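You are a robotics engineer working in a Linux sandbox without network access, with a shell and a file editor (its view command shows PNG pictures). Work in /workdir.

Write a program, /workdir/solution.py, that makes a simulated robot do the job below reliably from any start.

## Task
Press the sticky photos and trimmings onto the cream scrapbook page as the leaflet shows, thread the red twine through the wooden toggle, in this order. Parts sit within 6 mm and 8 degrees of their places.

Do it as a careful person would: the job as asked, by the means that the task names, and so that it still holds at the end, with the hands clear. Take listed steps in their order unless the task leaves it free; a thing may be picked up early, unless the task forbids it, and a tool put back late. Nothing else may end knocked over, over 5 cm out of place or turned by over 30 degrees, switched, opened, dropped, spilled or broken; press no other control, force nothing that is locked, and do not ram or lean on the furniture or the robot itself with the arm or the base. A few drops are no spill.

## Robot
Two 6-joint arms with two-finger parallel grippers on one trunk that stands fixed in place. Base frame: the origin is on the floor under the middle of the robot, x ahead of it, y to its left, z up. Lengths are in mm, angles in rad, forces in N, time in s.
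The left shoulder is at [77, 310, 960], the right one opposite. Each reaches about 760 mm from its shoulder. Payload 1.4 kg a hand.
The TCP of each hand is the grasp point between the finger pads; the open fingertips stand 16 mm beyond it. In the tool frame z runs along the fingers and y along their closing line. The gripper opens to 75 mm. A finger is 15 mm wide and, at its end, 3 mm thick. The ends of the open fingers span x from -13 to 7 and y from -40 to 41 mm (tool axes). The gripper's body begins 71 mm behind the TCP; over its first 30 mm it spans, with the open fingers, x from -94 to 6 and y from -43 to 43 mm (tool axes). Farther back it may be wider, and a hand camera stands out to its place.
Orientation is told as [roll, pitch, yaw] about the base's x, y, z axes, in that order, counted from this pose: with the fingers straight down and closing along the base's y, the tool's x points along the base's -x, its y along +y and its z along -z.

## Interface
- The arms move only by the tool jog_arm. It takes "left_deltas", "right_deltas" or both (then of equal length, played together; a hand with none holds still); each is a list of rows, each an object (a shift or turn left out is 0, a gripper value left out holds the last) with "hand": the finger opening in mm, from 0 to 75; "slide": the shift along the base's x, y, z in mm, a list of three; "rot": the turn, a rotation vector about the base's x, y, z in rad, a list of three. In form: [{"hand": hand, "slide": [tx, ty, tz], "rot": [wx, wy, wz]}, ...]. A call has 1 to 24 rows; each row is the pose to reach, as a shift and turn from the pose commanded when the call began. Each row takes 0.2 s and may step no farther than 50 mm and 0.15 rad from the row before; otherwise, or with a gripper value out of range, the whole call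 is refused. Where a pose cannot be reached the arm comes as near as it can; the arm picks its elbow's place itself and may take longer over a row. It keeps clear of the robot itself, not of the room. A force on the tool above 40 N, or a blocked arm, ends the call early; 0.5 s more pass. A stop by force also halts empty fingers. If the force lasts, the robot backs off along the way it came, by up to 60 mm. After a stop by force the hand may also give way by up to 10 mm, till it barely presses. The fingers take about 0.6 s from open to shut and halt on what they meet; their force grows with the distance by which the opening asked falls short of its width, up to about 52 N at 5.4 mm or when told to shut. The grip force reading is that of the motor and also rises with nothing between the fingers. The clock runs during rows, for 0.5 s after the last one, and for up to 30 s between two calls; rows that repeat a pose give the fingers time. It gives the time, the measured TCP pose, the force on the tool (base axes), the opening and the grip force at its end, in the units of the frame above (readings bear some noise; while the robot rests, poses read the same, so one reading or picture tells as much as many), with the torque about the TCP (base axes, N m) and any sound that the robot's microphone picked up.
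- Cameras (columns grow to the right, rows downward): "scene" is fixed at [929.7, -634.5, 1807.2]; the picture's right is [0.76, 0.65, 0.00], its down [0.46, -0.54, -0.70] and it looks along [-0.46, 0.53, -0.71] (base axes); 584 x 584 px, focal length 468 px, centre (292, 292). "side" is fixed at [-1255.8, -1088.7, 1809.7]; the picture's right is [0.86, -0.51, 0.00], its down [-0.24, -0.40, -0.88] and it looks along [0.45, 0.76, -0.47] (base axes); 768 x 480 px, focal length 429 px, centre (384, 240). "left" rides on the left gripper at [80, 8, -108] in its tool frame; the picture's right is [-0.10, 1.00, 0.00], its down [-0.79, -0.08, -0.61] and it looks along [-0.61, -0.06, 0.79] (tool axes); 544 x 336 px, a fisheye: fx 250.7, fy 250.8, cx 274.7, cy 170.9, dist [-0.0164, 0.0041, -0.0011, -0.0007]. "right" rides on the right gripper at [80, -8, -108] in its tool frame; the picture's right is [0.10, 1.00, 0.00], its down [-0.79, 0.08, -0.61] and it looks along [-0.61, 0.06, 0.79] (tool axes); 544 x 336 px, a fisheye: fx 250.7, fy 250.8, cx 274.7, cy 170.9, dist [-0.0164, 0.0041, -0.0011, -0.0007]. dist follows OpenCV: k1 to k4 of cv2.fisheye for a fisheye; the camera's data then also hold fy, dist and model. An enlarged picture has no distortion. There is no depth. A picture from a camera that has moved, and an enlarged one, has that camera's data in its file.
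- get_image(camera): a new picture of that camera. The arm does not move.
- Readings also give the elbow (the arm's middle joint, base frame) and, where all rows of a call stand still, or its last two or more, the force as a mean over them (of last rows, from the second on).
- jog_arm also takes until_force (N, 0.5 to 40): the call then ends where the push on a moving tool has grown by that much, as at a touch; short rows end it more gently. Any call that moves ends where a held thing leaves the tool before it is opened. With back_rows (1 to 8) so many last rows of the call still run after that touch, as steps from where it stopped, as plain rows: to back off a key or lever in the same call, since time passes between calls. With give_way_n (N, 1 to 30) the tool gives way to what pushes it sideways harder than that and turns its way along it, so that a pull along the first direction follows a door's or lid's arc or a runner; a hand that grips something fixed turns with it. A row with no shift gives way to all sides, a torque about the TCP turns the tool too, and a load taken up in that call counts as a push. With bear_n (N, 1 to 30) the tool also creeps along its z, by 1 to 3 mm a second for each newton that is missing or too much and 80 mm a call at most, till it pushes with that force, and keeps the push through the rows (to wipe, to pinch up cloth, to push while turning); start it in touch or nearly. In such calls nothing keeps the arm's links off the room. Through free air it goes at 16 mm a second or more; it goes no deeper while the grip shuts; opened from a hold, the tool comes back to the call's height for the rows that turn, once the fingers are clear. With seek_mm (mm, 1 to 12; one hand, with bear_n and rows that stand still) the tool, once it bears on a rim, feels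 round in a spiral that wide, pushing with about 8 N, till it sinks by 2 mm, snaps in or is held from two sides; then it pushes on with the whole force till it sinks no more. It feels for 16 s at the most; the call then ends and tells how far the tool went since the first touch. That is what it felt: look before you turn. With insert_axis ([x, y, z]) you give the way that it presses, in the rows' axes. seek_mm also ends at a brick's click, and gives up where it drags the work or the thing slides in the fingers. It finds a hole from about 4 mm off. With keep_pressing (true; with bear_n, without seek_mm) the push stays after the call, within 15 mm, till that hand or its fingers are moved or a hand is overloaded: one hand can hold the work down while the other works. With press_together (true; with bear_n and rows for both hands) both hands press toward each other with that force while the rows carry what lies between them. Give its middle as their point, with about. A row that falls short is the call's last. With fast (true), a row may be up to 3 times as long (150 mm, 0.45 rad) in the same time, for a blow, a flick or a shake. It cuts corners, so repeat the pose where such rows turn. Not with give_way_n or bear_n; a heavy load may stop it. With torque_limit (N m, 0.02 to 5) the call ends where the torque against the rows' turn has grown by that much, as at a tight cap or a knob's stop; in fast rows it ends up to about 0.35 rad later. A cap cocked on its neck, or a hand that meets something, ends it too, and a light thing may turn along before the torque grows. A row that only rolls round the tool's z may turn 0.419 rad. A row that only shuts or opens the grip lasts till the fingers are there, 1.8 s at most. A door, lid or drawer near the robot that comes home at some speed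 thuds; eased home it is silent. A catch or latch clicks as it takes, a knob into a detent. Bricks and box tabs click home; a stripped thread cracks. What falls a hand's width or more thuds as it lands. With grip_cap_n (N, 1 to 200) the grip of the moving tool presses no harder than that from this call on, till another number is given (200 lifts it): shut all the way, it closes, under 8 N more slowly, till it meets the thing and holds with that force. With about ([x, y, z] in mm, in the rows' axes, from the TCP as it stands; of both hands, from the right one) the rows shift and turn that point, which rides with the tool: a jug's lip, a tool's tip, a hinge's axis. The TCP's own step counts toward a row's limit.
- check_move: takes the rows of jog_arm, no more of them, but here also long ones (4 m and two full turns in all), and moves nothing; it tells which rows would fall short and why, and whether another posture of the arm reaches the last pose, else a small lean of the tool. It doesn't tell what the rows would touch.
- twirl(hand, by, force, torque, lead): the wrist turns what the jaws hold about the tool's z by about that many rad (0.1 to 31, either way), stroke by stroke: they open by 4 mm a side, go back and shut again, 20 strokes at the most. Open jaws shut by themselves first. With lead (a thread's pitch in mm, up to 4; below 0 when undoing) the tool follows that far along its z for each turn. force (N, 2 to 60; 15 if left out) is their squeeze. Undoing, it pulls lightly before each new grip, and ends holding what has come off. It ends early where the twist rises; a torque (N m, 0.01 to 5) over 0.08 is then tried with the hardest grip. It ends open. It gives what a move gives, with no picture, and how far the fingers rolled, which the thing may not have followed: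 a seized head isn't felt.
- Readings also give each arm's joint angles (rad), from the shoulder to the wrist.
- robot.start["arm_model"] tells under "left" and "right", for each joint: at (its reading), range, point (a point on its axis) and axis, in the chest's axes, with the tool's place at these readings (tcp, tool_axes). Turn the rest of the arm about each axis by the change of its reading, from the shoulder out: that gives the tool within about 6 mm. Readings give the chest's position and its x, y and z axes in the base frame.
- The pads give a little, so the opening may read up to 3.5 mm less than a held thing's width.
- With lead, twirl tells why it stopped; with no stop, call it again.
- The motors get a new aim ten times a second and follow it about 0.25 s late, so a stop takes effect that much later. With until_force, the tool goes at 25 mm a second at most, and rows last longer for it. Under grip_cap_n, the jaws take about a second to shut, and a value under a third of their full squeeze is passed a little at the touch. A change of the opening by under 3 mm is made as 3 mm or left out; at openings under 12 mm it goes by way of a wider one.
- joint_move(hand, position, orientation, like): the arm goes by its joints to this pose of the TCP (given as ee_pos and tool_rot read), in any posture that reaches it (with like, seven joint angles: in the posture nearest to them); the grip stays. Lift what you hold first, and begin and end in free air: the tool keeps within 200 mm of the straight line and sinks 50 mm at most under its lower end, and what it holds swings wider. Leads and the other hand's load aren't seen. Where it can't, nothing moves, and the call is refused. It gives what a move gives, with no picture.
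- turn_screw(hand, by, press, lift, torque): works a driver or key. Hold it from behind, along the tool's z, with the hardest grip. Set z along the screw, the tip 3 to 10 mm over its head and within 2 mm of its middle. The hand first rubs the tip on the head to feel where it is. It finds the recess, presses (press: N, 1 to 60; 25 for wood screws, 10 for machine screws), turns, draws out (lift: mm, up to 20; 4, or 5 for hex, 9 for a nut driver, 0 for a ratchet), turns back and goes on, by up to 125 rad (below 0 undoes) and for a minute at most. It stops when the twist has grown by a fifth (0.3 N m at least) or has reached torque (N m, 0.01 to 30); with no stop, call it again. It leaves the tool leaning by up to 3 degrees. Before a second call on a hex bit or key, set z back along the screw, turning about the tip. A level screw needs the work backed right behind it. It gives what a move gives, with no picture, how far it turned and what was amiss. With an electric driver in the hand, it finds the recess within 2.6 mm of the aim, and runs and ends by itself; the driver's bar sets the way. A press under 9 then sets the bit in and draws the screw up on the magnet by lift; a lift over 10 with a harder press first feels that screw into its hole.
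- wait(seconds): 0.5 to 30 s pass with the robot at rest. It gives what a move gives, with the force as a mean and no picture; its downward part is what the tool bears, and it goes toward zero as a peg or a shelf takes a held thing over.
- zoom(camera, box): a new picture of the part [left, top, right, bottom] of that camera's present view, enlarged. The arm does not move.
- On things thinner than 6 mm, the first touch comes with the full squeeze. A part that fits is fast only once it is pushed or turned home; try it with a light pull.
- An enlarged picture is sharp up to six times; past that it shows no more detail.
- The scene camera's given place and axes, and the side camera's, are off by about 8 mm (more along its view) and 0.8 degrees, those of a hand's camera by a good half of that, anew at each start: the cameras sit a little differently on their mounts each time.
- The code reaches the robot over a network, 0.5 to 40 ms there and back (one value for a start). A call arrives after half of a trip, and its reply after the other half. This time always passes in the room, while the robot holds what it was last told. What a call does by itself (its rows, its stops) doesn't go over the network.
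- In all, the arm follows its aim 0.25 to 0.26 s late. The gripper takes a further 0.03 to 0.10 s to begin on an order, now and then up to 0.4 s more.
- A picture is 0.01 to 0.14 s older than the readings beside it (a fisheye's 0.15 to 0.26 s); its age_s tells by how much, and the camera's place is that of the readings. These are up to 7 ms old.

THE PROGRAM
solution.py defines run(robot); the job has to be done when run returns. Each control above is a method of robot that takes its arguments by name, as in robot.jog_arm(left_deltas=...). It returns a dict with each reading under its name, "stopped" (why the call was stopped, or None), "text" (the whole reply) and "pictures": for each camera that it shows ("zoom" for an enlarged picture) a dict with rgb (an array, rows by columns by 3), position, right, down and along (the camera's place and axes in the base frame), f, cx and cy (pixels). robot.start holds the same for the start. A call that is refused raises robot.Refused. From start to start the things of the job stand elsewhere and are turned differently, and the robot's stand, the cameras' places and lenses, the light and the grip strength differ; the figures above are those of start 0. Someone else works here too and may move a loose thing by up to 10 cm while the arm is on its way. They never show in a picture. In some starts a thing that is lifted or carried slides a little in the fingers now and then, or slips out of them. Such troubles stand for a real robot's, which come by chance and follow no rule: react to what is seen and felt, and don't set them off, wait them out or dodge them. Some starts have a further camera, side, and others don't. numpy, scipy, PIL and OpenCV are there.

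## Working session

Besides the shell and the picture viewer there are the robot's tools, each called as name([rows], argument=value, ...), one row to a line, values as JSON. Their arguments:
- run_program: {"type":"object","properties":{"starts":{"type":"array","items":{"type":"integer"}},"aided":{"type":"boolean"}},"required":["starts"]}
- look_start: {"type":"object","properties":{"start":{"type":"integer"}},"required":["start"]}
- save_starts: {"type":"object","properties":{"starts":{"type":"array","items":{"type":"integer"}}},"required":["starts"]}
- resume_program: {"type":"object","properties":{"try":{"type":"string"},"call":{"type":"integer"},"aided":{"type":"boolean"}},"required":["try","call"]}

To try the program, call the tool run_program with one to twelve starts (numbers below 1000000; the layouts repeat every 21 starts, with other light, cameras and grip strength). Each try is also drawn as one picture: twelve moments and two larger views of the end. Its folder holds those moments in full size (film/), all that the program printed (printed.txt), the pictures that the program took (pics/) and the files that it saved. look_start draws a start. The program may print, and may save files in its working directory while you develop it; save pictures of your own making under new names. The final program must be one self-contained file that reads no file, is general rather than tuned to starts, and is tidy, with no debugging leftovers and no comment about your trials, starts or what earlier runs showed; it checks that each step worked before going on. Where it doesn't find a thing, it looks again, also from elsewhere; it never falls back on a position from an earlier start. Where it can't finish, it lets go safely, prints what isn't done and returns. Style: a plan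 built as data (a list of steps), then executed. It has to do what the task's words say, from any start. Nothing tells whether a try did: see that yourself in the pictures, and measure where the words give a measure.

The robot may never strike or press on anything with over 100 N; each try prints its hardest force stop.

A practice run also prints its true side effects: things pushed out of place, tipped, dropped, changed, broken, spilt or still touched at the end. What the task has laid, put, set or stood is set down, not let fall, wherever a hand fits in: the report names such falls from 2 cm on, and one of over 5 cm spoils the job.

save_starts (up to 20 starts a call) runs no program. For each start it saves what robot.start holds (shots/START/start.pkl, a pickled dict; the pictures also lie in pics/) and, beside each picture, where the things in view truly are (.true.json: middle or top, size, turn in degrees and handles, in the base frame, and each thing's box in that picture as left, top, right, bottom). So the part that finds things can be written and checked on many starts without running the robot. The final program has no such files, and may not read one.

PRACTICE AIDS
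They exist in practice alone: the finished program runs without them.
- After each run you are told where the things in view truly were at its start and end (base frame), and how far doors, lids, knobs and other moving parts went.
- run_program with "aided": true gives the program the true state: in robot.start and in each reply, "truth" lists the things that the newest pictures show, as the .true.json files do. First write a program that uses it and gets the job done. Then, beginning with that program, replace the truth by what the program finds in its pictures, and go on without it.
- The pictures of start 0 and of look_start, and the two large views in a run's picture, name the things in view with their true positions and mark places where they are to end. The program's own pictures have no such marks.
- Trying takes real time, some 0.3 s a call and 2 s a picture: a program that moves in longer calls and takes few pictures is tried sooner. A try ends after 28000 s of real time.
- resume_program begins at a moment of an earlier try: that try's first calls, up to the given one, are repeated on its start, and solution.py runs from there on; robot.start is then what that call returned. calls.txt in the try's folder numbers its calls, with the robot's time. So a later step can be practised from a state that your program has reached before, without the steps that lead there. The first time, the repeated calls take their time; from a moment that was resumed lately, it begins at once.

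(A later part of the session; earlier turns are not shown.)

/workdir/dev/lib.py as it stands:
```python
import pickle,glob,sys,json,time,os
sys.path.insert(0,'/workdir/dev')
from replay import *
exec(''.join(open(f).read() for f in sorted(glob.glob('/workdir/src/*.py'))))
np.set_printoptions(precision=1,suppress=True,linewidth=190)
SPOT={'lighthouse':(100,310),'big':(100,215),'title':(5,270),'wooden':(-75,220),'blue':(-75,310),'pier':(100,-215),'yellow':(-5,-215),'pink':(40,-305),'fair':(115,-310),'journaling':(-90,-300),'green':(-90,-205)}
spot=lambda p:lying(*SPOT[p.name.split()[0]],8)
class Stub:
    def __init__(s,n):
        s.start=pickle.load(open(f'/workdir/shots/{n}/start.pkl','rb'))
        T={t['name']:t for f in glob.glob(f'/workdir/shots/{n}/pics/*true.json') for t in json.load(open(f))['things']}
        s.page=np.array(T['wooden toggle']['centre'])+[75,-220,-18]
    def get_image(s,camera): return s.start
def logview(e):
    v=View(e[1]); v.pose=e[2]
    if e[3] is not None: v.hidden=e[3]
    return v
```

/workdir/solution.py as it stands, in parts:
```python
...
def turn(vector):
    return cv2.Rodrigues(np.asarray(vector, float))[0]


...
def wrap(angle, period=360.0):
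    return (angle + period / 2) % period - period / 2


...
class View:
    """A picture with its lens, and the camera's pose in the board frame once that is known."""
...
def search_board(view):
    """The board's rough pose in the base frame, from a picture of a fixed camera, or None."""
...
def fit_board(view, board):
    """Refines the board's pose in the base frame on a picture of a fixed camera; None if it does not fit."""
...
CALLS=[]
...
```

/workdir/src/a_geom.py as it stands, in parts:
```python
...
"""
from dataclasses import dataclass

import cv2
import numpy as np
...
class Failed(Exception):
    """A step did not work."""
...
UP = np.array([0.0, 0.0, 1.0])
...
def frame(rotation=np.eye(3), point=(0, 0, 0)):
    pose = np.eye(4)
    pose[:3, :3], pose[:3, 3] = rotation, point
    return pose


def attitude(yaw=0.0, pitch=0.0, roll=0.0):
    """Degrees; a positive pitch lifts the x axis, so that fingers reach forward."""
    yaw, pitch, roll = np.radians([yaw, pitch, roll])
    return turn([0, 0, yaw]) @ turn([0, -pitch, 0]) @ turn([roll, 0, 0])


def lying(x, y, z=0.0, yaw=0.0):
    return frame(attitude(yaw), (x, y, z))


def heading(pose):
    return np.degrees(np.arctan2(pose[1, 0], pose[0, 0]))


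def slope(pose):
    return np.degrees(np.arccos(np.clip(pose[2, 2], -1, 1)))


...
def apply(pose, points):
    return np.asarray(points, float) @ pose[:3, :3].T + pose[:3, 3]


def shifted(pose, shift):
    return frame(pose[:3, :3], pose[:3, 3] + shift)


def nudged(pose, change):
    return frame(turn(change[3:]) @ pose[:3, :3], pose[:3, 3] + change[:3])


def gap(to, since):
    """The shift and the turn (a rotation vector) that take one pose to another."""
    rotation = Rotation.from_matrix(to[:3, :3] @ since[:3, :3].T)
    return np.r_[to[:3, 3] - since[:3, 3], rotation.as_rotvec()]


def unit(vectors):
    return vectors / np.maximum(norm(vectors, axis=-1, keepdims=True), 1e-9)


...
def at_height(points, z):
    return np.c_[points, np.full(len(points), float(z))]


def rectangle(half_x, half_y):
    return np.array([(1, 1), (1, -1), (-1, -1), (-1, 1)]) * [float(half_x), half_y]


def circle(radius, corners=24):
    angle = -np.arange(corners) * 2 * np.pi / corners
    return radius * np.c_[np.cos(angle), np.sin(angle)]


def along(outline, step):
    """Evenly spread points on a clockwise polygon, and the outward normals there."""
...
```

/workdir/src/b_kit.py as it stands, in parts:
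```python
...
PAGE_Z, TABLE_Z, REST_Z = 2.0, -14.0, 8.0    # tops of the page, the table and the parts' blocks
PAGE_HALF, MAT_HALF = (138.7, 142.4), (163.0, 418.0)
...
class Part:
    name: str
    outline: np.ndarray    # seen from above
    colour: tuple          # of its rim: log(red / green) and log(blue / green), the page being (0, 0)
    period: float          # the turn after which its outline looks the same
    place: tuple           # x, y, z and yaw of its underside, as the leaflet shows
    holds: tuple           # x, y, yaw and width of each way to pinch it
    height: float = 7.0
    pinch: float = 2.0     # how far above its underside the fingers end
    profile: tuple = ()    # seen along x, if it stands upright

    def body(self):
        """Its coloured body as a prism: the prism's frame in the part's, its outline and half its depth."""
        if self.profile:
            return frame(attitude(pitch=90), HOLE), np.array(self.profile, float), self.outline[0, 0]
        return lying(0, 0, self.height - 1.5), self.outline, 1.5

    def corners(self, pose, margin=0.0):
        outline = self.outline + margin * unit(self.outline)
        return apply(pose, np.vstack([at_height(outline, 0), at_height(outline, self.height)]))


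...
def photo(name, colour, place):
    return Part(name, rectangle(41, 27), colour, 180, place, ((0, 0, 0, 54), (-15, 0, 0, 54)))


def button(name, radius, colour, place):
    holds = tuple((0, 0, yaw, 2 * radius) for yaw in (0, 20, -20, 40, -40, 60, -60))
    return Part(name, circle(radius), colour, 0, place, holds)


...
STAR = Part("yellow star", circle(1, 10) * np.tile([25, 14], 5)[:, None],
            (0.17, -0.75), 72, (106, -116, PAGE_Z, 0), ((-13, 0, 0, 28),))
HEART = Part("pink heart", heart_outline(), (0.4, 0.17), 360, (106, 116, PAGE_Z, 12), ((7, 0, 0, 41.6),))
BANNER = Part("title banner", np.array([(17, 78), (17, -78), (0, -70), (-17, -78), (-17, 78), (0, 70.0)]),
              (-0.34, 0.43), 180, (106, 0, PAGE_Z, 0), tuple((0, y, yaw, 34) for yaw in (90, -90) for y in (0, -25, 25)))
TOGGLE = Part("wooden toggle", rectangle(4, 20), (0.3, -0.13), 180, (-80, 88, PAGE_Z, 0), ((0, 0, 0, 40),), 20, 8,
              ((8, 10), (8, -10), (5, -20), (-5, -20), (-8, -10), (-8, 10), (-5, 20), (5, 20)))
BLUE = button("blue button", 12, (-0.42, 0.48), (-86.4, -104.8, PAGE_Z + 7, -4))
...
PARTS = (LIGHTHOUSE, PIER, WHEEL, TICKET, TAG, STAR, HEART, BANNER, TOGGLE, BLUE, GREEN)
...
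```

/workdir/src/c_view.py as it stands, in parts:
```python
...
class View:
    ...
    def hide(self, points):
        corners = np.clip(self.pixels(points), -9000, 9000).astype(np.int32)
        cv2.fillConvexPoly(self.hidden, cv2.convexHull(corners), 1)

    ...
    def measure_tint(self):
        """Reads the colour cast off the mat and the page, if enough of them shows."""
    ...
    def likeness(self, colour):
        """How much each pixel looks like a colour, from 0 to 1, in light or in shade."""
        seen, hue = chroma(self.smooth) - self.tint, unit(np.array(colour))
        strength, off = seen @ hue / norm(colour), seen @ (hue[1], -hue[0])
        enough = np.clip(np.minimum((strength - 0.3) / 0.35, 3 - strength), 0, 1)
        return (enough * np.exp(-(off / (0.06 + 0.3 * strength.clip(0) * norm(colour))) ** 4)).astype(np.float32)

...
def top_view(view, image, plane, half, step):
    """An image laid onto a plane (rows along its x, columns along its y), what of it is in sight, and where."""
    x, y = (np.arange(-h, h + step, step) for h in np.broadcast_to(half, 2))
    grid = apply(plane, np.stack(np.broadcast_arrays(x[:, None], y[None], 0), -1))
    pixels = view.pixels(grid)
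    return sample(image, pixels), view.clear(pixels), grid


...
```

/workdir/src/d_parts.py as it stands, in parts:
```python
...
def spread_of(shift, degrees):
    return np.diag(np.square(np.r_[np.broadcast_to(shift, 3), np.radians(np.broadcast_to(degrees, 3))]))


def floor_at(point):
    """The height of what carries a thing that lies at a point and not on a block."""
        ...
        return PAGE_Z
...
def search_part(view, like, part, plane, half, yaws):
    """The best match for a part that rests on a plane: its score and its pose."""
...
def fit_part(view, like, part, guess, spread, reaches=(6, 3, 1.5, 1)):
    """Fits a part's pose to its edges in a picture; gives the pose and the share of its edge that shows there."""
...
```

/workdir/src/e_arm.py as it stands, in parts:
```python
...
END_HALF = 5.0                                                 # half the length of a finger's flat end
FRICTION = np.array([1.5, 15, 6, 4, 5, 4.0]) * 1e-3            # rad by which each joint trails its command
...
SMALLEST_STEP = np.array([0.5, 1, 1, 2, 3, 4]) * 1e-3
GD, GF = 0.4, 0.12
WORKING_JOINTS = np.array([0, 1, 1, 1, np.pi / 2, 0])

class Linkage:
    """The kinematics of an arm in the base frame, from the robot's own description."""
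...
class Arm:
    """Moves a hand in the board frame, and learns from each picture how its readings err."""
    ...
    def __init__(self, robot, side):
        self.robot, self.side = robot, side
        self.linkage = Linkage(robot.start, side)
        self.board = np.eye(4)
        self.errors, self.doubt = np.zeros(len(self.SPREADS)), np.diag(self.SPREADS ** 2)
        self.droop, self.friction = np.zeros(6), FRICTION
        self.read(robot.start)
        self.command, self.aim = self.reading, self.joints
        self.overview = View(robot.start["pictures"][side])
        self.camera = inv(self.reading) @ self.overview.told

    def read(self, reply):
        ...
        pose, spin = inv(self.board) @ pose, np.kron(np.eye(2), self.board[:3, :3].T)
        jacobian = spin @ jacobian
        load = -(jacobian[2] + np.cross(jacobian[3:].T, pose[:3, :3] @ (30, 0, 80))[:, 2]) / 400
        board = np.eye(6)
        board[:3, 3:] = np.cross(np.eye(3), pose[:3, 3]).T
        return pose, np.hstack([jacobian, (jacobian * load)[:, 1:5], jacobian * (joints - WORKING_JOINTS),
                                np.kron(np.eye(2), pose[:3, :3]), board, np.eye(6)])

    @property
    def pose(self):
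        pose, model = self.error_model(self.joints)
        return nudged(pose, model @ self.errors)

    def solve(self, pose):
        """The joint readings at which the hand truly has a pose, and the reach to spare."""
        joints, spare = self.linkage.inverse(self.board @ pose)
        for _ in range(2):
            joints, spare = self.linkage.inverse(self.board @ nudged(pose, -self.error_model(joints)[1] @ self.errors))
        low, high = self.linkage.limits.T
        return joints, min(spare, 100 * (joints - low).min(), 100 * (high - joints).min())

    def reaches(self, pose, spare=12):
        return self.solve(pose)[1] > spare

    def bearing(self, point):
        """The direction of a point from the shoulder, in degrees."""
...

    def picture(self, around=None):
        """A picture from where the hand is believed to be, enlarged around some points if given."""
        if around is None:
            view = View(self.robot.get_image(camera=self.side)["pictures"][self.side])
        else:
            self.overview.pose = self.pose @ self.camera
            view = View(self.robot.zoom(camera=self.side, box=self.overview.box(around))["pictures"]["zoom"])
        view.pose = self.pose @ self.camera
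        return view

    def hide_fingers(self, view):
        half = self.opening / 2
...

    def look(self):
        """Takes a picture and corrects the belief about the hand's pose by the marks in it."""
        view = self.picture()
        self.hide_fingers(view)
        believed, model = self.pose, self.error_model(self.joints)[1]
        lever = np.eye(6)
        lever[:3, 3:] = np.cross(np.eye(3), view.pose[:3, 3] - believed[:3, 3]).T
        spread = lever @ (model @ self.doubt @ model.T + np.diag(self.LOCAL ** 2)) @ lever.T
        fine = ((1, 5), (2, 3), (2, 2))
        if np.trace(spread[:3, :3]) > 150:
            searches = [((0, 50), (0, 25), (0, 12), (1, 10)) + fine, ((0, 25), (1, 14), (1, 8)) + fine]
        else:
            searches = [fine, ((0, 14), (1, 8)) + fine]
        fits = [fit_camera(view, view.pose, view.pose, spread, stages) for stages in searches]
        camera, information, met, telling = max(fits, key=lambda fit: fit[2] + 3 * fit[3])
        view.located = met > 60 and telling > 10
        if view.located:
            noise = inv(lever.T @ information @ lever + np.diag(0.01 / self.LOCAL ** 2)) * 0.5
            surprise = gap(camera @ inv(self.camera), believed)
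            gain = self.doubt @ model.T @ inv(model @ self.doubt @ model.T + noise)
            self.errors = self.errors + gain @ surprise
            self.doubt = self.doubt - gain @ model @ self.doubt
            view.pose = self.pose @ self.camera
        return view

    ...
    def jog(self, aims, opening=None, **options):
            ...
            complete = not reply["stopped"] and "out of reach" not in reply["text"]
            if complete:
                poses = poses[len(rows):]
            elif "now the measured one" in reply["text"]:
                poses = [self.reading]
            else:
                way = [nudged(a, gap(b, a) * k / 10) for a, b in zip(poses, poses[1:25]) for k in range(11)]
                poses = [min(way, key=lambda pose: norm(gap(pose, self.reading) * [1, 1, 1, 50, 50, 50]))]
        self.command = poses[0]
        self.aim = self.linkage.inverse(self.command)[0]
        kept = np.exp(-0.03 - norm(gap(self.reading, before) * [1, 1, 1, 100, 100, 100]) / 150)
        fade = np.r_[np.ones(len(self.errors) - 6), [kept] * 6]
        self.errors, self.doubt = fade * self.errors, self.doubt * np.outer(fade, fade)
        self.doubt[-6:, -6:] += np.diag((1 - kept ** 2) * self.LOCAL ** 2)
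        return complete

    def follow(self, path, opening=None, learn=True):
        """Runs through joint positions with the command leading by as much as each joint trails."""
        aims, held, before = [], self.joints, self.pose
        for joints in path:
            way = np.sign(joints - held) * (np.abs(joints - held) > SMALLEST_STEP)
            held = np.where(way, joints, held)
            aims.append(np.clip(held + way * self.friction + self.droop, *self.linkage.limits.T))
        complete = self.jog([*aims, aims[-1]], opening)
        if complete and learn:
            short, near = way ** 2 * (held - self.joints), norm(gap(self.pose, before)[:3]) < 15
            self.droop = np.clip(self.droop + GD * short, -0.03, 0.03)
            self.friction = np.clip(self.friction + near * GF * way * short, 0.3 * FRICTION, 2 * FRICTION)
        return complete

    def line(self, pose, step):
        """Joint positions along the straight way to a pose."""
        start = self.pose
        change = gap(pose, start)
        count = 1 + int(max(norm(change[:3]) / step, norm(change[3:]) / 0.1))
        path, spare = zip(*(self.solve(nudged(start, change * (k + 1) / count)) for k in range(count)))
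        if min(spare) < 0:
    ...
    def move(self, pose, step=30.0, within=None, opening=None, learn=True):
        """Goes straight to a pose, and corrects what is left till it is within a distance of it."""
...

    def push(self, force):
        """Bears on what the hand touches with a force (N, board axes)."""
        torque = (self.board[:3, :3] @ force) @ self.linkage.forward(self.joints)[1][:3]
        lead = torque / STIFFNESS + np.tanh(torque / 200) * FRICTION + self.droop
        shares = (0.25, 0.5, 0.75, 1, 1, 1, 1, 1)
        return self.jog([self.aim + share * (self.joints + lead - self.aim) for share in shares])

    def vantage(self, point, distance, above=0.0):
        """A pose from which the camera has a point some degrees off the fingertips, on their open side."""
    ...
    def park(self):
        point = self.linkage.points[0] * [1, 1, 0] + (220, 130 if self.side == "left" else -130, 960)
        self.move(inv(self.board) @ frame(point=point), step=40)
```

```bash
cd /workdir; python3 - <<'E'
s=open('src/b_kit.py').read()
s=s.replace('''TOGGLE = Part("wooden toggle", rectangle(4, 20), (0.3, -0.13), 180, (-80, 88, PAGE_Z, 0), ((0, 0, 0, 40),), 20, 8,
              ((8, 10), (8, -10), (5, -20), (-5, -20), (-8, -10), (-8, 10), (-5, 20), (5, 20)))''',
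'''TOGGLE = Part("wooden toggle", rectangle(3.7, 20), (0.3, -0.13), 180, (-80, 88, PAGE_Z, 0), ((0, 0, 0, 40),), 20, 6,
              ((8, 10), (8, -10), (4.7, -20), (-4.7, -20), (-8, -10), (-8, 10), (-4.7, 20), (4.7, 20)))''')
s=s.replace("pinch: float = 2.0 ","pinch: float = 1.0 ")
s=s.replace("holds: tuple           # x, y, yaw and width of each way to pinch it","holds: tuple           # x, y, yaw and width of each way to pinch it, the best first")
s=s.replace("((0, 0, 0, 54), (-15, 0, 0, 54)))","tuple((x, 0, 0, 54) for x in (0, -15, 15)))")
s=s.replace("for yaw in (0, 20, -20, 40, -40, 60, -60))\n    return Part(name, circle(radius), colour, 0, place, holds)","for yaw in (0, 25, -25, 50, -50, 90, -90))\n    return Part(name, circle(radius), colour, 90, place, holds, stitched=True)")
s=s.replace('''    profile: tuple = ()    # seen along x, if it stands upright
''','''    profile: tuple = ()    # seen along x, if it stands upright
    stitched: bool = False    # round, so that only its cross stitch shows how it is turned
''')
s=s.replace("((-13, 0, 0, 28),))","tuple((*attitude(yaw)[:2, 0] * -12, yaw, 28) for yaw in (0, 72, -72)))")
s=s.replace("tuple((0, y, yaw, 34) for yaw in (90, -90) for y in (0, -25, 25)))","tuple((0, y, yaw, 34) for y in (0, -25, 25) for yaw in (90, -90)))")
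open('src/b_kit.py','w').write(s)

s=open('src/d_parts.py').read()
s+='''

def stitch_turn(view, part, pose):
    """By how many degrees a button's cross stitch is turned from where a pose has it."""
    grey, _, _ = top_view(view, view.smooth.min(2), pose @ lying(0, 0, part.height + 0.5), 3.5, 0.25)
    x, y = np.mgrid[-14:15, -14:15]
    ring = (np.hypot(x, y) > 5) & (np.hypot(x, y) < 14)
    thread = grey[ring] > np.percentile(grey[ring], (20, 95)).mean()
    return np.degrees(np.angle(-np.exp(4j * np.arctan2(y, x)[ring][thread]).sum())) / 4


def spot_part(view, part, middle, half, yaw):
    """Searches a picture for a part that lies about; gives how sure that is, and its pose turned nearest to a yaw."""
    like, best = view.likeness(part.colour), (0.0, None)
    turns = [0] if part.stitched else np.arange(-part.period / 2, part.period / 2, 6)
    for z in (REST_Z, PAGE_Z, TABLE_Z):
        score, pose = search_part(view, like, part, lying(*middle, z, yaw), half, turns)
        if score > 0.3 and (z == TABLE_Z) == (floor_at(pose[:3, 3]) == TABLE_Z):
            pose, share = fit_part(view, like, part, pose, spread_of((5, 5, 3), (2, 2, part.turn_doubt)))
            if share > 0.5 and score + share > best[0]:
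                best = score + share, pose
    return best


def resting_pose(view, part, guess, supports):
    """A part's pose in an enlarged picture, flat on one of some heights if that fits; None if it does not show."""
    like = view.likeness(part.colour)
    pose, share = fit_part(view, like, part, guess, spread_of(8, (8, 8, part.turn_doubt)))
    z = min(supports, key=lambda z: abs(z + 0.7 - pose[2, 3]))
    sight = pose[:3, 3] - view.pose[:3, 3]
    flat = lying(*(pose[:3, 3] + sight * (z - pose[2, 3]) / sight[2]), heading(pose))
    flat, flat_share = fit_part(view, like, part, flat, spread_of((3, 3, 0.2), (0.2, 0.2, part.turn_doubt)), (2, 1))
    if flat_share > 0.75 * share:
        pose, share = flat, flat_share
    if share < 0.55:
        return None
    return pose @ lying(0, 0, 0, stitch_turn(view, part, pose)) if part.stitched else pose


def held_pose(view, part, expected):
    """The pose of a part in the fingers, from an enlarged picture; None if it does not show."""
    like = view.likeness(part.colour)
    _, shift = search_part(view, like, part, expected, 15, [0] if part.stitched else range(-12, 13, 4))
    spread = spread_of((3, 3, 1.5), (6, 6, part.turn_doubt))
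    pose, share = max((fit_part(view, like, part, guess, spread) for guess in (expected, shift)), key=lambda fit: fit[1])
    if share < 0.4:
        return None
    return pose @ lying(0, 0, 0, stitch_turn(view, part, pose)) if part.stitched else pose
'''
open('src/d_parts.py','w').write(s)
s=open('src/b_kit.py').read()
s=s.replace('''    def body(self):''','''    @property
    def target(self):
        return lying(*self.place)

    @property
    def turn_doubt(self):
        """How many degrees a fit to its outline may turn it."""
        return 0.1 if self.stitched else 8.0

    def body(self):''')
open('src/b_kit.py','w').write(s)

s=open('src/e_arm.py').read()
s=s.replace("GD, GF = 0.4, 0.12\n","")
s=s.replace("        self.droop, self.friction = np.zeros(6), FRICTION\n","        self.droop, self.resting, self.parked = np.zeros(6), True, False\n")
s=s.replace('''        """A picture from where the hand is believed to be, enlarged around some points if given."""
''','''        """A picture from where the hand is believed to be, enlarged around some points if given."""
        self.settle()
''')
s=s.replace('''        view.pose = self.pose @ self.camera
        return view

    def hide_fingers''','''        view.pose, view.tint = self.pose @ self.camera, self.tint
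        self.hide_fingers(view)
        return view

    def hide_fingers''')
s=s.replace("        self.camera = inv(self.reading) @ self.overview.told\n","        self.camera, self.tint = inv(self.reading) @ self.overview.told, np.zeros(2)\n")
s=s.replace('''    def look(self):
        """Takes a picture and corrects the belief about the hand's pose by the marks in it."""
        view = self.picture()
        self.hide_fingers(view)
''','''    def look(self, covers=()):
        """Takes a picture and corrects the belief about the hand's pose by the marks that nothing covers."""
        view = self.picture()
        fingers = view.hidden.copy()
        for corners in covers:
            view.hide(corners)
''')
s=s.replace('''            view.pose = self.pose @ self.camera
        return view

    def find_fingertips''','''            view.pose = self.pose @ self.camera
            view.measure_tint()
        view.hidden, self.tint = fingers, view.tint
        return view

    def find_fingertips''')
s=s.replace('''        self.command = poses[0]
''','''        self.command, self.resting, self.parked = poses[0], False, False
''')
s=s.replace("held + way * self.friction + self.droop","held + way * FRICTION + self.droop")
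s=s.replace("aims, held, before = [], self.joints, self.pose","aims, held = [], self.joints")
s=s.replace('''        if complete and learn:
            short, near = way ** 2 * (held - self.joints), norm(gap(self.pose, before)[:3]) < 15
            self.droop = np.clip(self.droop + GD * short, -0.03, 0.03)
            self.friction = np.clip(self.friction + near * GF * way * short, 0.3 * FRICTION, 2 * FRICTION)
        return complete
''','''        if complete and learn:
            self.settle()
            self.droop = np.clip(self.droop + 0.4 * way ** 2 * (held - self.joints), -0.03, 0.03)
        return complete

    def settle(self):
        for _ in range(6):
            if not self.resting:
                before = self.reading
                self.read(self.robot.wait(seconds=0.5))
                self.resting = norm(gap(self.reading, before)[:3]) < 0.4
''')
s=s.replace('''        self.move(inv(self.board) @ frame(point=point), step=40)
''','''        if not self.parked:
            self.rise()
            self.move(inv(self.board) @ frame(point=point), step=40, learn=False)
        self.parked = True

    def rise(self, z=HOVER_Z):
        if self.pose[2, 3] < z - 4:
            self.move(at_level(self.pose, z), step=12, learn=False)

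    def travel(self, pose, opening=None):
        """Goes over everything that lies about to a pose at hovering height or above."""
        self.rise()
        if not self.move(pose, opening=opening):
            raise Failed(f"the {self.side} arm was stopped on its way")
''')
s=s.replace("WORKING_JOINTS =","HOVER_Z = 42.0\nWORKING_JOINTS =")
open('src/e_arm.py','w').write(s)
s=open('src/a_geom.py').read()
s=s.replace('''def nudged(''','''def at_level(pose, z):
    return shifted(pose, (z - pose[2, 3]) * UP)


def nudged(''')
open('src/a_geom.py','w').write(s)
E
cat > src/f_plan.py <<'E'
# ---------------------------------------------------------------- choosing how to take a part

CAMERA_HOUSING = np.array([(x, y, z) for x, z in ((-124, 103), (-95, 100)) for y in (-30, -10, 10, 30)])
PITCHES = range(0, 36, 5)
JAW_PLAY = 14.0    # by how much the fingers open wider than what they go round


def finger_ends(opening):
    return np.array([(x, side * (opening / 2 + y), 0) for x in (-END_HALF, END_HALF) for y in (0, 3) for side in (1, -1)])


class Terrain:
    """The height of what lies about, from pairs of a part and its pose."""
    CORNER = np.array([-400, -700])

    def __init__(self, things):
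        self.heights = np.full((801, 1401), TABLE_Z, np.float32)
        self.add(at_height(rectangle(*MAT_HALF), 0))
        self.add(at_height(rectangle(*PAGE_HALF), PAGE_Z))
        for corners in sorted((part.corners(pose, 3) for part, pose in things), key=lambda c: c[:, 2].max()):
            self.add(corners)

    def add(self, corners):
        hull = cv2.convexHull((corners[:, :2] - self.CORNER)[:, ::-1].astype(np.int32))
        cv2.fillConvexPoly(self.heights, hull, float(corners[:, 2].max()))

    def under(self, points):
        cells = np.clip(points[:, :2] - self.CORNER, 0, np.array(self.heights.shape) - 1).astype(int)
        return self.heights[tuple(cells.T)]

    def admits(self, hand, opening):
        """Whether a hand can be at a pose without its fingers or its camera meeting anything."""
        fingers, housing = apply(hand, finger_ends(opening)), apply(hand, CAMERA_HOUSING)
        return (fingers[:, 2] > self.under(fingers) - 1).all() and (housing[:, 2] > self.under(housing) + 7).all()

    def highest(self, part, pose, margin, to=None):
        """The highest thing under a part, or under its way to another pose."""
        outline = at_height(along(part.outline + margin * unit(part.outline), 5)[0], 0)
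        change = gap(pose if to is None else to, pose)
        shares = np.linspace(0, 1, 2 + int(norm(change[:3]) / 10))
        return max(self.under(apply(nudged(pose, share * change), outline * scale)).max()
                   for share in shares for scale in (1, 0.5))


@dataclass
class Carry:
    """One way to take a part from where it lies to a target."""
    arm: Arm
    hand: np.ndarray      # the hand's pose in the part's frame
    width: float
    target: np.ndarray
    lean: float           # degrees by which the part's far edge is still up when its near edge touches down

    @property
    def opening(self):
        return min(75.0, self.width + JAW_PLAY)


def touchdown(part, target, tilt, hand, width):
    """The hand's pose when a part, tilted in a way, or else a finger first touches where the part is to lie."""
    pose = target @ frame(tilt)
    low = apply(pose, np.vstack([at_height(part.outline, 0), apply(hand, finger_ends(width))]))[:, 2].min()
    return shifted(pose, (target[2, 3] - low) * UP) @ hand


def choose_carry(arms, terrain, part, pose, target):
    """The most upright way in which one hand can take a part to a target, or None."""
    options = [(pitch + 3 * lean + 4 * rank, hold, pitch, lean) for rank, hold in enumerate(part.holds)
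               for pitch in PITCHES for lean in (range(0, 21, 5) if abs(hold[2]) == 90 else [0])]
    for _, (x, y, yaw, width), pitch, lean in sorted(options):
        slant = np.sin(np.radians(pitch))
        hand = lying(x, y, part.pinch, yaw) @ frame(attitude(pitch=pitch), (3 * slant, 0, END_HALF * slant))
        ends = pose @ hand, touchdown(part, target, attitude(pitch=lean), hand, width)
        if all(terrain.admits(end, width + JAW_PLAY) for end in ends):
            for arm in arms:
                if all(arm.reaches(end) for end in ends) and all(arm.reaches(at_level(end, HOVER_Z), 6) for end in ends):
                    return Carry(arm, hand, width, target, lean)
    return None


def free_spots(arms, terrain, part):
    """Poses at which the page has room for a part, those that both arms reach most easily first."""
    spots = [lying(x, y, PAGE_Z, yaw) for yaw in (0, 45, -45) for x in range(-115, 116, 15) for y in range(-120, 121, 15)]
    spots.sort(key=lambda spot: max(arm.distance(spot[:3, 3]) for arm in arms) + abs(heading(spot)))
    for spot in spots:
        if (np.abs(part.corners(spot)[:, :2]) < PAGE_HALF).all() and terrain.highest(part, spot, 8) == PAGE_Z:
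            yield spot


def choose_route(arms, terrain, part, pose):
    """The next carry of a part: to its place if one hand can do that, else to a spot from which one can."""
    carry = choose_carry(arms, terrain, part, pose, part.target)
    spots = islice(free_spots(arms, terrain, part), 60)
    while carry is None:
        spot = next(spots, None)
        if spot is None:
            raise Failed(f"no hand can bring the {part.name} to its place")
        carry = choose_carry(arms, terrain, part, pose, spot)
        if carry and not choose_carry(arms, terrain, part, spot, part.target):
            carry = None
    return carry


def choose_touch(arms, terrain, point):
    """An arm and the most upright pose in which its shut fingertips touch a point."""
    for pitch in PITCHES:
        for swing in (0, 25, -25, 50, -50):
            for arm in arms:
                rotation = attitude(arm.bearing(point) + swing, pitch)
                hand = frame(rotation, point + rotation @ (END_HALF * min(1, pitch / 5), 0, 0))
                housing = apply(hand, CAMERA_HOUSING)
                if arm.reaches(hand, 16) and (housing[:, 2] > terrain.under(housing) + 10).all():
                    return arm, hand
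    raise Failed("no hand reaches there")
E
python3 - <<'E'
s=open('/workdir/src/a_geom.py').read()
s=s.replace("from dataclasses import dataclass\n","from dataclasses import dataclass\nfrom itertools import islice\n")
open('/workdir/src/a_geom.py','w').write(s)
s=open('/workdir/src/e_arm.py').read()
s=s.replace('''    def picture(self''','''    def distance(self, point):
        return norm((point - apply(inv(self.board), self.linkage.points[0]))[:2])

    def picture(self''')
open('/workdir/src/e_arm.py','w').write(s)
E
cat > dev/t15.py <<'E'
exec(open('dev/lib.py').read())
for n in(0,1,2,5,6,7,15,17,19):
    r=Stub(n); arms=[Arm(r,s) for s in('left','right')]
    for a in arms: a.board=frame(point=r.page)
    W={p:spot(p) for p in PARTS}; print(n,r.page); t=time.time()
    for p in PARTS:
        out=[]
        for k in range(3):
            T=Terrain([(q,W[q]) for q in PARTS if q is not p])
            try: c=choose_route(arms,T,p,W[p])
            except Failed as e: out.append(str(e)); W[p]=p.target; break
            out.append('%s hold(%.0f,%.0f,%.0f) p%.0f l%d z%.0f'%(c.arm.side[0],*c.hand[:2,3],heading(c.hand),slope(c.hand),c.lean,T.highest(p,W[p],8,c.target))); W[p]=c.target
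            if np.allclose(c.target,p.target): break
            out.append('-> (%.0f,%.0f,%.0f)'%(*c.target[:2,3],heading(c.target)))
        a,h=choose_touch(arms,T,apply(W[p],(0,0,p.height)))
        print('   ',p.name[:8],*out,'| press',a.side[0],round(slope(h)))
    print(time.time()-t)
E
python3 dev/t15.py
```

```text
0 [ 495. -120.  754.]
    lighthou l hold(-14,0,0) p15 l0 z28 -> (-85,105,0) r hold(0,0,0) p0 l0 z2 | press r 0
    pier pho r hold(1,0,0) p15 l0 z9 | press r 5
    big whee l hold(-14,0,0) p20 l0 z15 | press r 15
    fair tic r hold(1,0,0) p25 l0 z9 | press r 0
    journali r hold(0,2,90) p0 l0 z15 | press r 0
    yellow s r hold(-11,0,0) p15 l0 z9 | press r 20
    pink hea r hold(9,0,0) p35 l0 z9 | press l 35
    title ba l hold(0,0,-90) p0 l0 z28 -> (-115,60,0) r hold(0,1,90) p15 l10 z9 | press r 25
    wooden t l hold(0,0,0) p0 l0 z2 | press r 0
    blue but r hold(2,1,25) p35 l0 z22 | press r 0
    green bu r hold(0,0,0) p0 l0 z16 | press r 0
2.2667477130889893
1 [ 495. -170.  754.]
    lighthou l hold(1,0,0) p20 l0 z28 -> (-85,105,0) r hold(0,0,0) p0 l0 z2 | press r 0
    pier pho r hold(-14,0,0) p15 l0 z9 | press r 0
    big whee l hold(-14,0,0) p30 l0 z15 | press r 10
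    fair tic r hold(1,0,0) p25 l0 z9 | press r 0
    journali r hold(0,2,90) p0 l0 z15 | press r 0
    yellow s r hold(-11,0,0) p15 l0 z9 | press r 20
    pink hea r hold(8,0,0) p30 l0 z9 | press r 30
    title ba r hold(0,-23,90) p35 l5 z9 | press r 20
    wooden t r hold(0,0,0) p5 l0 z2 | press r 0
    blue but r hold(1,1,25) p25 l0 z22 | press r 0
    green bu r hold(0,0,0) p0 l0 z16 | press r 0
1.2683210372924805
2 [ 445. -120.  754.]
    lighthou l hold(-15,0,0) p5 l0 z28 -> (-85,105,0) r hold(0,0,0) p0 l0 z2 | press r 0
    pier pho r hold(-15,0,0) p0 l0 z9 | press r 0
    big whee l hold(-14,0,0) p10 l0 z15 | press r 0
    fair tic r hold(0,0,90) p0 l0 z9 | press r 0
    journali r hold(0,2,90) p0 l0 z15 | press r 0
    yellow s r hold(-4,-11,72) p0 l0 z9 | press r 5
    pink hea r hold(8,0,0) p25 l0 z9 | press l 25
    title ba r hold(0,2,90) p35 l0 z9 | press r 15
    wooden t l hold(0,0,0) p0 l0 z2 | press l 0
    blue but r hold(1,1,25) p30 l0 z22 | press r 0
    green bu r hold(0,0,0) p0 l0 z16 | press r 0
0.8969926834106445
5 [445. -70. 754.]
    lighthou l hold(-15,0,0) p0 l0 z15 -> (-85,75,0) r hold(0,0,0) p0 l0 z2 | press r 0
    pier pho r hold(-15,0,0) p0 l0 z9 | press r 0
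    big whee l hold(-15,0,0) p5 l0 z15 | press l 5
    fair tic r hold(0,0,90) p0 l0 z9 | press r 0
    journali r hold(0,2,90) p0 l0 z15 | press r 0
    yellow s r hold(-12,0,0) p5 l0 z9 | press r 10
    pink hea r hold(9,0,0) p35 l0 z9 | press l 20
    title ba l hold(0,-2,-90) p35 l10 z9 | press r 20
    wooden t l hold(0,0,0) p0 l0 z2 | press l 0
    blue but l hold(1,0,0) p30 l0 z22 | press r 0
    green bu r hold(0,0,0) p0 l0 z16 | press l 0
1.2302920818328857
6 [ 445. -220.  754.]
    lighthou l hold(-14,0,0) p10 l0 z28 -> (-85,105,0) r hold(0,0,0) p0 l0 z2 | press r 0
    pier pho r hold(-15,0,0) p5 l0 z9 | press r 0
    big whee r hold(-14,0,0) p20 l0 z15 | press r 0
    fair tic r hold(1,0,0) p20 l0 z9 | press r 0
    journali r hold(0,2,-90) p0 l0 z15 | press r 0
    yellow s r hold(-4,-11,72) p0 l0 z9 | press r 5
    pink hea r hold(8,0,0) p15 l0 z9 | press r 15
    title ba r hold(0,1,90) p15 l0 z9 | press r 5
    wooden t r hold(0,0,0) p0 l0 z2 | press r 0
    blue but r hold(0,0,0) p5 l0 z22 | press r 0
    green bu r hold(0,0,0) p0 l0 z16 | press r 0
0.5383782386779785
7 [ 395. -220.  754.]
    lighthou r hold(1,0,0) p30 l0 z15 | press r 0
    pier pho r hold(0,0,0) p0 l0 z9 | press r 0
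    big whee r hold(-14,0,0) p10 l0 z15 | press r 0
    fair tic r hold(1,0,0) p10 l0 z9 | press r 0
    journali r hold(0,2,-90) p0 l0 z15 | press r 0
    yellow s r hold(-12,0,0) p0 l0 z9 | press r 0
    pink hea r hold(7,0,0) p5 l0 z9 | press r 0
    title ba r hold(0,0,90) p5 l0 z9 | press r 0
    wooden t r hold(0,0,0) p0 l0 z2 | press r 0
    blue but r hold(0,0,0) p0 l0 z22 | press r 0
    green bu r hold(0,0,0) p0 l0 z16 | press r 0
0.26716089248657227
15 [445. -20. 754.]
    lighthou l hold(-14,0,0) p25 l0 z15 | press r 0
    pier pho r hold(-15,0,0) p0 l0 z9 | press r 5
    big whee l hold(0,0,0) p5 l0 z15 | press l 0
    fair tic r hold(0,0,90) p0 l0 z9 | press l 0
    journali r hold(0,2,90) p0 l0 z15 | press r 0
    yellow s r hold(-4,11,-72) p0 l0 z9 | press r 15
    pink hea r hold(7,0,0) p0 l0 z9 -> (-115,15,0) l hold(8,0,0) p15 l0 z9 | press l 15
    title ba l hold(0,-1,-90) p30 l5 z9 | press r 25
    wooden t l hold(0,0,0) p0 l0 z2 | press l 0
    blue but l hold(0,0,50) p0 l0 z22 | press r 0
    green bu r hold(0,0,0) p0 l0 z16 | press l 0
0.8498544692993164
17 [ 395. -120.  754.]
    lighthou l hold(0,0,0) p0 l0 z28 -> (-85,105,0) r hold(0,0,0) p0 l0 z2 | press r 0
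    pier pho r hold(0,0,0) p0 l0 z9 | press r 0
    big whee l hold(-15,0,0) p0 l0 z15 | press r 0
    fair tic r hold(0,0,0) p0 l0 z9 | press r 0
    journali r hold(0,2,90) p0 l0 z15 | press r 0
    yellow s r hold(-12,0,0) p0 l0 z9 | press r 0
    pink hea r hold(8,0,0) p15 l0 z9 | press r 15
    title ba r hold(0,1,90) p25 l0 z9 | press r 0
    wooden t l hold(0,0,0) p0 l0 z2 | press l 0
    blue but r hold(1,0,25) p20 l0 z22 | press r 0
    green bu r hold(0,0,0) p0 l0 z16 | press r 0
0.5277729034423828
19 [ 445. -170.  754.]
    lighthou l hold(-15,0,0) p5 l0 z28 -> (-85,105,0) r hold(0,0,0) p0 l0 z2 | press r 0
    pier pho r hold(0,0,0) p5 l0 z9 | press r 0
    big whee l hold(-14,0,0) p20 l0 z15 | press r 0
    fair tic r hold(0,0,90) p0 l0 z9 | press r 0
    journali r hold(0,2,-90) p0 l0 z15 | press r 0
    yellow s r hold(-4,-11,72) p0 l0 z9 | press r 5
    pink hea r hold(8,0,0) p20 l0 z9 | press r 20
    title ba r hold(0,1,90) p25 l0 z9 | press r 10
    wooden t l hold(0,0,0) p0 l0 z2 | press r 0
    blue but r hold(1,0,25) p15 l0 z22 | press r 0
    green bu r hold(0,0,0) p0 l0 z16 | press r 0
0.5929439067840576
```

```bash
cd /workdir; sed -i 's/pitch + 3 \* lean + 4 \* rank/pitch + 3 * lean + 7 * rank/' src/f_plan.py; cat > src/g_job.py <<'E'
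# ---------------------------------------------------------------- the work on the page

GRIP_N, PRESS_N = 10, 15
GOOD, FAIR = np.array([2.5, 3.0]), np.array([4.5, 6.0])    # mm and degrees off a place: the aim, and the limit


class Bench:
    """The robot, what it knows of the things on the table, and what it does with the parts."""

    def __init__(self, robot):
        self.robot = robot
        self.arms = [Arm(robot, side) for side in ("left", "right")]
        self.scene = None
        self.where, self.pressed = {}, set()

    def terrain(self, without=None):
        return Terrain([(part, pose) for part, pose in self.where.items() if part is not without])

    def look(self, arm, held=None):
        """A picture in which the hand's place is fixed; held is a part in that hand with its pose there."""
        arm.settle()
        poses = {**self.where, **({held[0]: arm.pose @ held[1]} if held else {})}
        return arm.look([part.corners(pose, 3) for part, pose in poses.items()])

    def use(self, arm):
        """Clears the way for one arm."""
        for other in self.arms:
            if other is not arm:
                other.park()
        return arm

    # -- looking about

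    def scene_view(self, around):
        box = self.scene.box(around)
        view = View(self.robot.zoom(camera="scene", box=box)["pictures"]["zoom"])
        view.pose, view.tint = self.scene.pose, self.scene.tint
        return view

    def find_page(self):
        self.use(None)
        self.scene = View(self.robot.get_image(camera="scene")["pictures"]["scene"])
        board = search_board(self.scene)
        if board is not None:
            close = self.scene_view(apply(board, at_height(rectangle(200, 200), 0)))
            board = fit_board(close, board)
        if board is None:
            raise Failed("the page is not in sight")
        close.measure_tint()
        self.scene.pose, self.scene.tint = close.pose, close.tint
        for arm in self.arms:
            arm.board = board

    def calibrate(self, arm):
        """Finds a hand's fingertips in its camera, and the hand over the page."""
        self.use(arm).travel(arm.vantage(PAGE_Z * UP, 270))
        self.look(arm)
        arm.find_fingertips()
        if not self.look(arm).located:
            raise Failed(f"the {arm.side} hand's camera does not make out the page")

    def views_about(self, near=None):
        """Pictures of the table, each with the middle of what it shows; first from over a point if one is given."""
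        def by_hand(point):
            for arm in sorted(self.arms, key=lambda arm: arm.distance(point)):
                pose = arm.vantage(point, 300, 12)
                if pose is not None:
                    self.use(arm).travel(pose, 75)
                    yield self.look(arm), point[:2]

        if near is not None:
            yield from islice(by_hand(near), 1)
        self.use(None)
        for y in (290, -290, 0):
            yield self.scene_view(at_height(rectangle(200, 230) + (0, y), 0)), (0, y)
        for y in (300, -300, 0, 480, -480):
            yield from by_hand(np.array([0, y, 0.0]))

    def locate(self, parts, near=None):
        """Looks for parts all over the table, from one place after another, till each has been seen."""
        found = {}
        for view, middle in self.views_about(near):
            for part in parts:
                last = heading(self.where.get(part, part.target))
                sure, pose = spot_part(view, part, middle, 260, last)
                if sure > found.get(part, 1.15):
                    found[part], self.where[part] = sure, pose
            parts = [part for part in parts if found.get(part, 0) < 1.4]
            if not parts:
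                return
        if any(part not in found for part in parts):
            raise Failed("not found: " + ", ".join(part.name for part in parts if part not in found))

    def inspect(self, arm, part):
        """Measures where a part lies from where a hand is; False if it does not show."""
        last = self.where[part]
        _, pose = spot_part(self.look(arm), part, last[:2, 3], 140, heading(last))
        if pose is not None:
            below = self.terrain(part).under(pose[None, :3, 3])[0]
            supports = {floor_at(pose[:3, 3]), below if below > PAGE_Z else REST_Z}
            pose = resting_pose(arm.picture(part.corners(pose, 12)), part, pose, supports)
        if pose is not None:
            self.where[part] = pose
        return pose is not None

    def sits(self, part, limits):
        pose, target = self.where[part], part.target
        off = norm(gap(pose, target)[:3]), np.degrees(norm(gap(pose, target)[3:]))
        return (off < limits).all()

    # -- moving parts

    def pick(self, part, carry):
        """Takes a part off its support; False if it was not where it was expected or was not caught."""
        arm, expected = self.use(carry.arm), self.where[part]
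        arm.travel(at_level(expected @ carry.hand, HOVER_Z + min(0, expected[2, 3])), carry.opening)
        if not self.inspect(arm, part):
            self.locate([part], expected[:3, 3])
            return False
        if norm(gap(self.where[part], expected) * [1, 1, 1, 50, 50, 50]) > 8:
            return False
        hand = self.where[part] @ carry.hand
        if not (arm.move(shifted(hand, 10 * UP), within=2.5) and arm.move(hand, step=6, within=1.8)):
            return False
        arm.shut()
        if abs(arm.opening - carry.width) < 3.5:
            return True
        arm.grip(carry.opening)
        return False

    def set_down(self, part, carry):
        """Carries the part in the fingers to its target and lets go there; False if it was lost on the way."""
        arm, grip = carry.arm, inv(carry.arm.pose) @ self.where[part]
        terrain, start = self.terrain(part), self.where[part]
        level = max(terrain.highest(part, start, 10, carry.target), REST_Z) + 12
        aim = touchdown(part, carry.target, attitude(pitch=carry.lean), inv(grip), carry.width)
        for waypoint in (shifted(arm.pose, (level - start[2, 3]) * UP), shifted(aim, (level - carry.target[2, 3]) * UP)):
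            arm.move(waypoint, step=20)
        for height in (5, 0):
            self.look(arm, (part, grip))
            pose = held_pose(arm.picture(part.corners(arm.pose @ grip, 12)), part, arm.pose @ grip)
            if pose is None or arm.opening < 0.5 * carry.width:
                return False
            grip = inv(arm.pose) @ pose
            aim = self.landing(part, carry, inv(grip), terrain)
            arm.move(shifted(aim, (height or 3) * UP), step=10, within=1.5)
        arm.move(shifted(aim, -1.5 * UP), step=3, learn=False)
        arm.grip(min(75, arm.opening + 9))
        self.where[part] = carry.target
        return True

    @staticmethod
    def landing(part, carry, hand, terrain):
        """The hand's pose for setting a part down, levelling it as far as the arm can if it has tipped in the grip."""
        tipped = carry.hand[:3, :3] @ hand[:3, :3].T
        tipped = Rotation.from_matrix(attitude(-heading(tipped)) @ tipped).as_rotvec()
        for share in (0, 0.5, 1):
            aim = touchdown(part, carry.target, attitude(pitch=carry.lean) @ turn(share * tipped), hand, carry.width)
            if carry.arm.reaches(aim, 5) and terrain.admits(aim, carry.width):
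                break
        return aim

    def place(self, part):
        """Brings a part to its place."""
        for attempt in range(9):
            if self.sits(part, GOOD if attempt < 5 else FAIR):
                return
            carry = choose_route(self.arms, self.terrain(part), part, self.where[part])
            if self.pick(part, carry):
                self.pressed.discard(part)
                delivered = self.set_down(part, carry)
                carry.arm.rise()
                if not (delivered and self.inspect(carry.arm, part)):
                    carry.arm.grip(75)
                    self.locate([part], carry.arm.pose[:3, 3] * [1, 1, 0])
        raise Failed(f"the {part.name} does not come to its place")

    def press(self, part):
        """Presses a part onto the page with the shut fingertips, and sees that it has stayed in its place."""
        arms = sorted(self.arms, key=lambda arm: arm.parked)
        arm, hand = choose_touch(arms, self.terrain(), apply(self.where[part], part.height * UP))
        self.use(arm).travel(at_level(hand, HOVER_Z), 0)
        self.look(arm)
        arm.shut()
        arm.move(shifted(hand, 5 * UP), step=12, within=2)
        arm.move(shifted(hand, -UP), step=3, learn=False)
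        arm.push(-PRESS_N * UP)
        if abs(arm.pose[2, 3] - hand[2, 3]) < 4:
            self.pressed.add(part)
        arm.rise()
        arm.grip(75)
        if not self.inspect(arm, part):
            self.locate([part], hand[:3, 3])

    def stick(self, part):
        for _ in range(3):
            if not self.sits(part, FAIR):
                self.place(part)
            self.press(part)
            if part in self.pressed and self.sits(part, FAIR):
                return
        raise Failed(f"the {part.name} does not stay in its place")
E
python3 - <<'E'
s=open('/workdir/src/e_arm.py').read()
s=s.replace('''    def push(self, force):''','''    def shut(self):
        """Closes the fingers gently till they stand still."""
        for _ in range(4):
            before = self.opening
            self.grip(0, grip_cap_n=GRIP_N)
            if before - self.opening < 0.5:
                break

    def push(self, force):''')
s=s.replace("HOVER_Z = 42.0\n","HOVER_Z, GRIP_N = 42.0, 10\n")
open('/workdir/src/e_arm.py','w').write(s)
s=open('/workdir/src/g_job.py').read()
s=s.replace("GRIP_N, PRESS_N = 10, 15","PRESS_N = 15")
open('/workdir/src/g_job.py','w').write(s)
E
cat > dev/spy.py <<'E'


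import pickle,time,traceback,functools
LOG=[]; CALLS=[]; TRUTH={}; STATE={}
np.set_printoptions(precision=1,suppress=True,linewidth=190)
class Spy:
    def __init__(s,robot):
        pickle.dump({k:v for k,v in robot.start.items() if k!='pictures'},open('start.pkl','wb')); s.r=robot; s.start=robot.start; s.Refused=robot.Refused; s.n=0; s.t=0
        s.note(robot.start); STATE['robot']=s
        if 'wooden toggle' in TRUTH: STATE['page']=np.array(TRUTH['wooden toggle']['centre'])+[75,-220,-18]
    def note(s,r):
        for t in r.get('truth',[]): TRUTH[t['name']]=t
    def __getattr__(s,k):
        f=getattr(s.r,k)
        def g(**kw):
            s.n+=1
            t0=time.time(); r=f(**kw); r['real']=time.time()-t0; s.t=r.get('t',s.t); s.note(r)
            open('progress.txt','a').write('%d %s t=%s real=%.1f\n'%(s.n,k,r.get('t'),r['real']))
            CALLS.append((s.n,k,kw,{a:b for a,b in r.items() if a not in('pictures',)}))
            if r.get('stopped'): say('STOP',k,r['stopped'])
            if r.get('sound') or r.get('sounds'): say('SOUND',r.get('sound') or r.get('sounds'))
            return r
        return g
def say(*a):
    r=STATE['robot']; open('trace.txt','a').write('%4d %5.0f '%(r.n,r.t)+' '.join(str(x) for x in a)+'\n')
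def tr(part):
    for k,t in TRUTH.items():
        if part.name in k and 'page' in STATE: return np.r_[np.array(t['centre'])-STATE['page'],wrap(t.get('yaw',0)+90),t.get('tilt',0)]
def p6(P): return None if P is None else np.r_[P[:3,3],heading(P),slope(P)]
def dump():
    pickle.dump(LOG,open('log.pkl','wb')); pickle.dump(CALLS,open('calls.pkl','wb'))
def keep(key,view,*extra):
    lens=dict(view.lens); lens['rgb']=cv2.imencode('.jpg',view.rgb,[1,95])[1]
    LOG.append((f"{STATE['robot'].n} {key}",lens,view.pose,np.packbits(view.hidden),view.tint,*extra))
def hook(owner,name,after):
    f=getattr(owner,name) if owner else globals()[name]
    @functools.wraps(f)
    def g(*a,**k):
        r=f(*a,**k); after(r,*a,**k); return r
    setattr(owner,name,g) if owner else globals().__setitem__(name,g)
def checkpoint(b,tag):
    d=dict(where={p.name:P for p,P in b.where.items()},pressed=[p.name for p in b.pressed],page=STATE.get('page'),scene=(b.scene.lens,b.scene.pose,b.scene.tint),
           arms=[{k:v for k,v in vars(a).items() if k not in('robot','linkage','overview')} for a in b.arms],linkage=[vars(a.linkage) for a in b.arms],lens=[a.overview.lens for a in b.arms])
    pickle.dump(d,open(f"cp_{STATE['robot'].n}_{tag}.pkl",'wb'))
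def restore(robot,blob):
    import base64,zlib
    d=pickle.loads(zlib.decompress(base64.b64decode(blob))); b=Bench.__new__(Bench); b.robot=robot; N={p.name:p for p in PARTS}
    b.where={N[k]:P for k,P in d['where'].items()}; b.pressed={N[k] for k in d['pressed']}; STATE['page']=d['page']
    def view(l): l=dict(l); l['rgb']=np.zeros(l['rgb'],np.uint8); return View(l)
    b.scene=view(d['scene'][0]); b.scene.pose,b.scene.tint=d['scene'][1:]; b.arms=[]
    for s,l,lens in zip(d['arms'],d['linkage'],d['lens']):
        a=Arm.__new__(Arm); vars(a).update(s); a.robot=robot; a.linkage=Linkage.__new__(Linkage); vars(a.linkage).update(l); a.overview=view(lens); b.arms.append(a)
    return b
def _look(v,a,covers=()):
    if not v.located: say('NOT LOCATED',a.side,p6(a.pose)); keep('unlocated',v)
hook(Arm,'look',_look)
hook(None,'resting_pose',lambda r,v,p,g,s:(say('  rest',p.name,p6(r),'true',tr(p)),keep('rest '+p.name,v,p.name,r if r is not None else g)))
hook(None,'held_pose',lambda r,v,p,e:(say('  held',p.name,p6(r),'moved',None if r is None else gap(r,e)*[1,1,1,57,57,57],'true',tr(p)),keep('held '+p.name,v,p.name,r if r is not None else e)))
hook(None,'spot_part',lambda r,v,p,*a:(say('  spot',p.name,'%.2f'%r[0],p6(r[1])) if r[0]<1.4 and (r[1] is not None or a[1]<200) or a[1]>200 and r[1] is not None else None, keep('nospot '+p.name,v) if r[1] is None and a[1]<200 else None))
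hook(None,'choose_route',lambda c,arms,T,p,P:say('route',p.name,c.arm.side,'hand',p6(c.hand),'to',p6(c.target),'lean',c.lean))
hook(Bench,'pick',lambda r,b,p,c:say('  pick',r,'open',c.arm.opening,'miss',gap(c.arm.pose,b.where[p]@c.hand)[:3]))
hook(Bench,'set_down',lambda r,b,p,c:say('  set',r,'open',c.arm.opening))
hook(Arm,'push',lambda r,a,f:say('  push',r,a.side,p6(a.pose),'F',a.force))
hook(Bench,'stick',lambda r,b,p:(say('DONE',p.name,'off',p6(b.where[p])-p6(p.target),'true',None if tr(p) is None else tr(p)-p6(p.target)),checkpoint(b,p.name.split()[-2])))
hook(Bench,'calibrate',lambda r,b,a:say('calibrated',a.side,a.camera[:3,3],a.tint*100))
E
cat > dev/x4.py <<'E'
def run(robot):
    robot=Spy(robot)
    try:
        b=Bench(robot); b.find_page(); b.locate(PARTS)
        for a in b.arms[::-1]: b.calibrate(a)
        for p in PARTS: b.stick(p)
        b.use(None)
    except Exception: say(traceback.format_exc()); print(traceback.format_exc())
    finally: dump()
E
cat src/*.py dev/spy.py dev/x4.py > solution.py; python3 -c "
exec(open('solution.py').read())"
```

```text
(no output)
```

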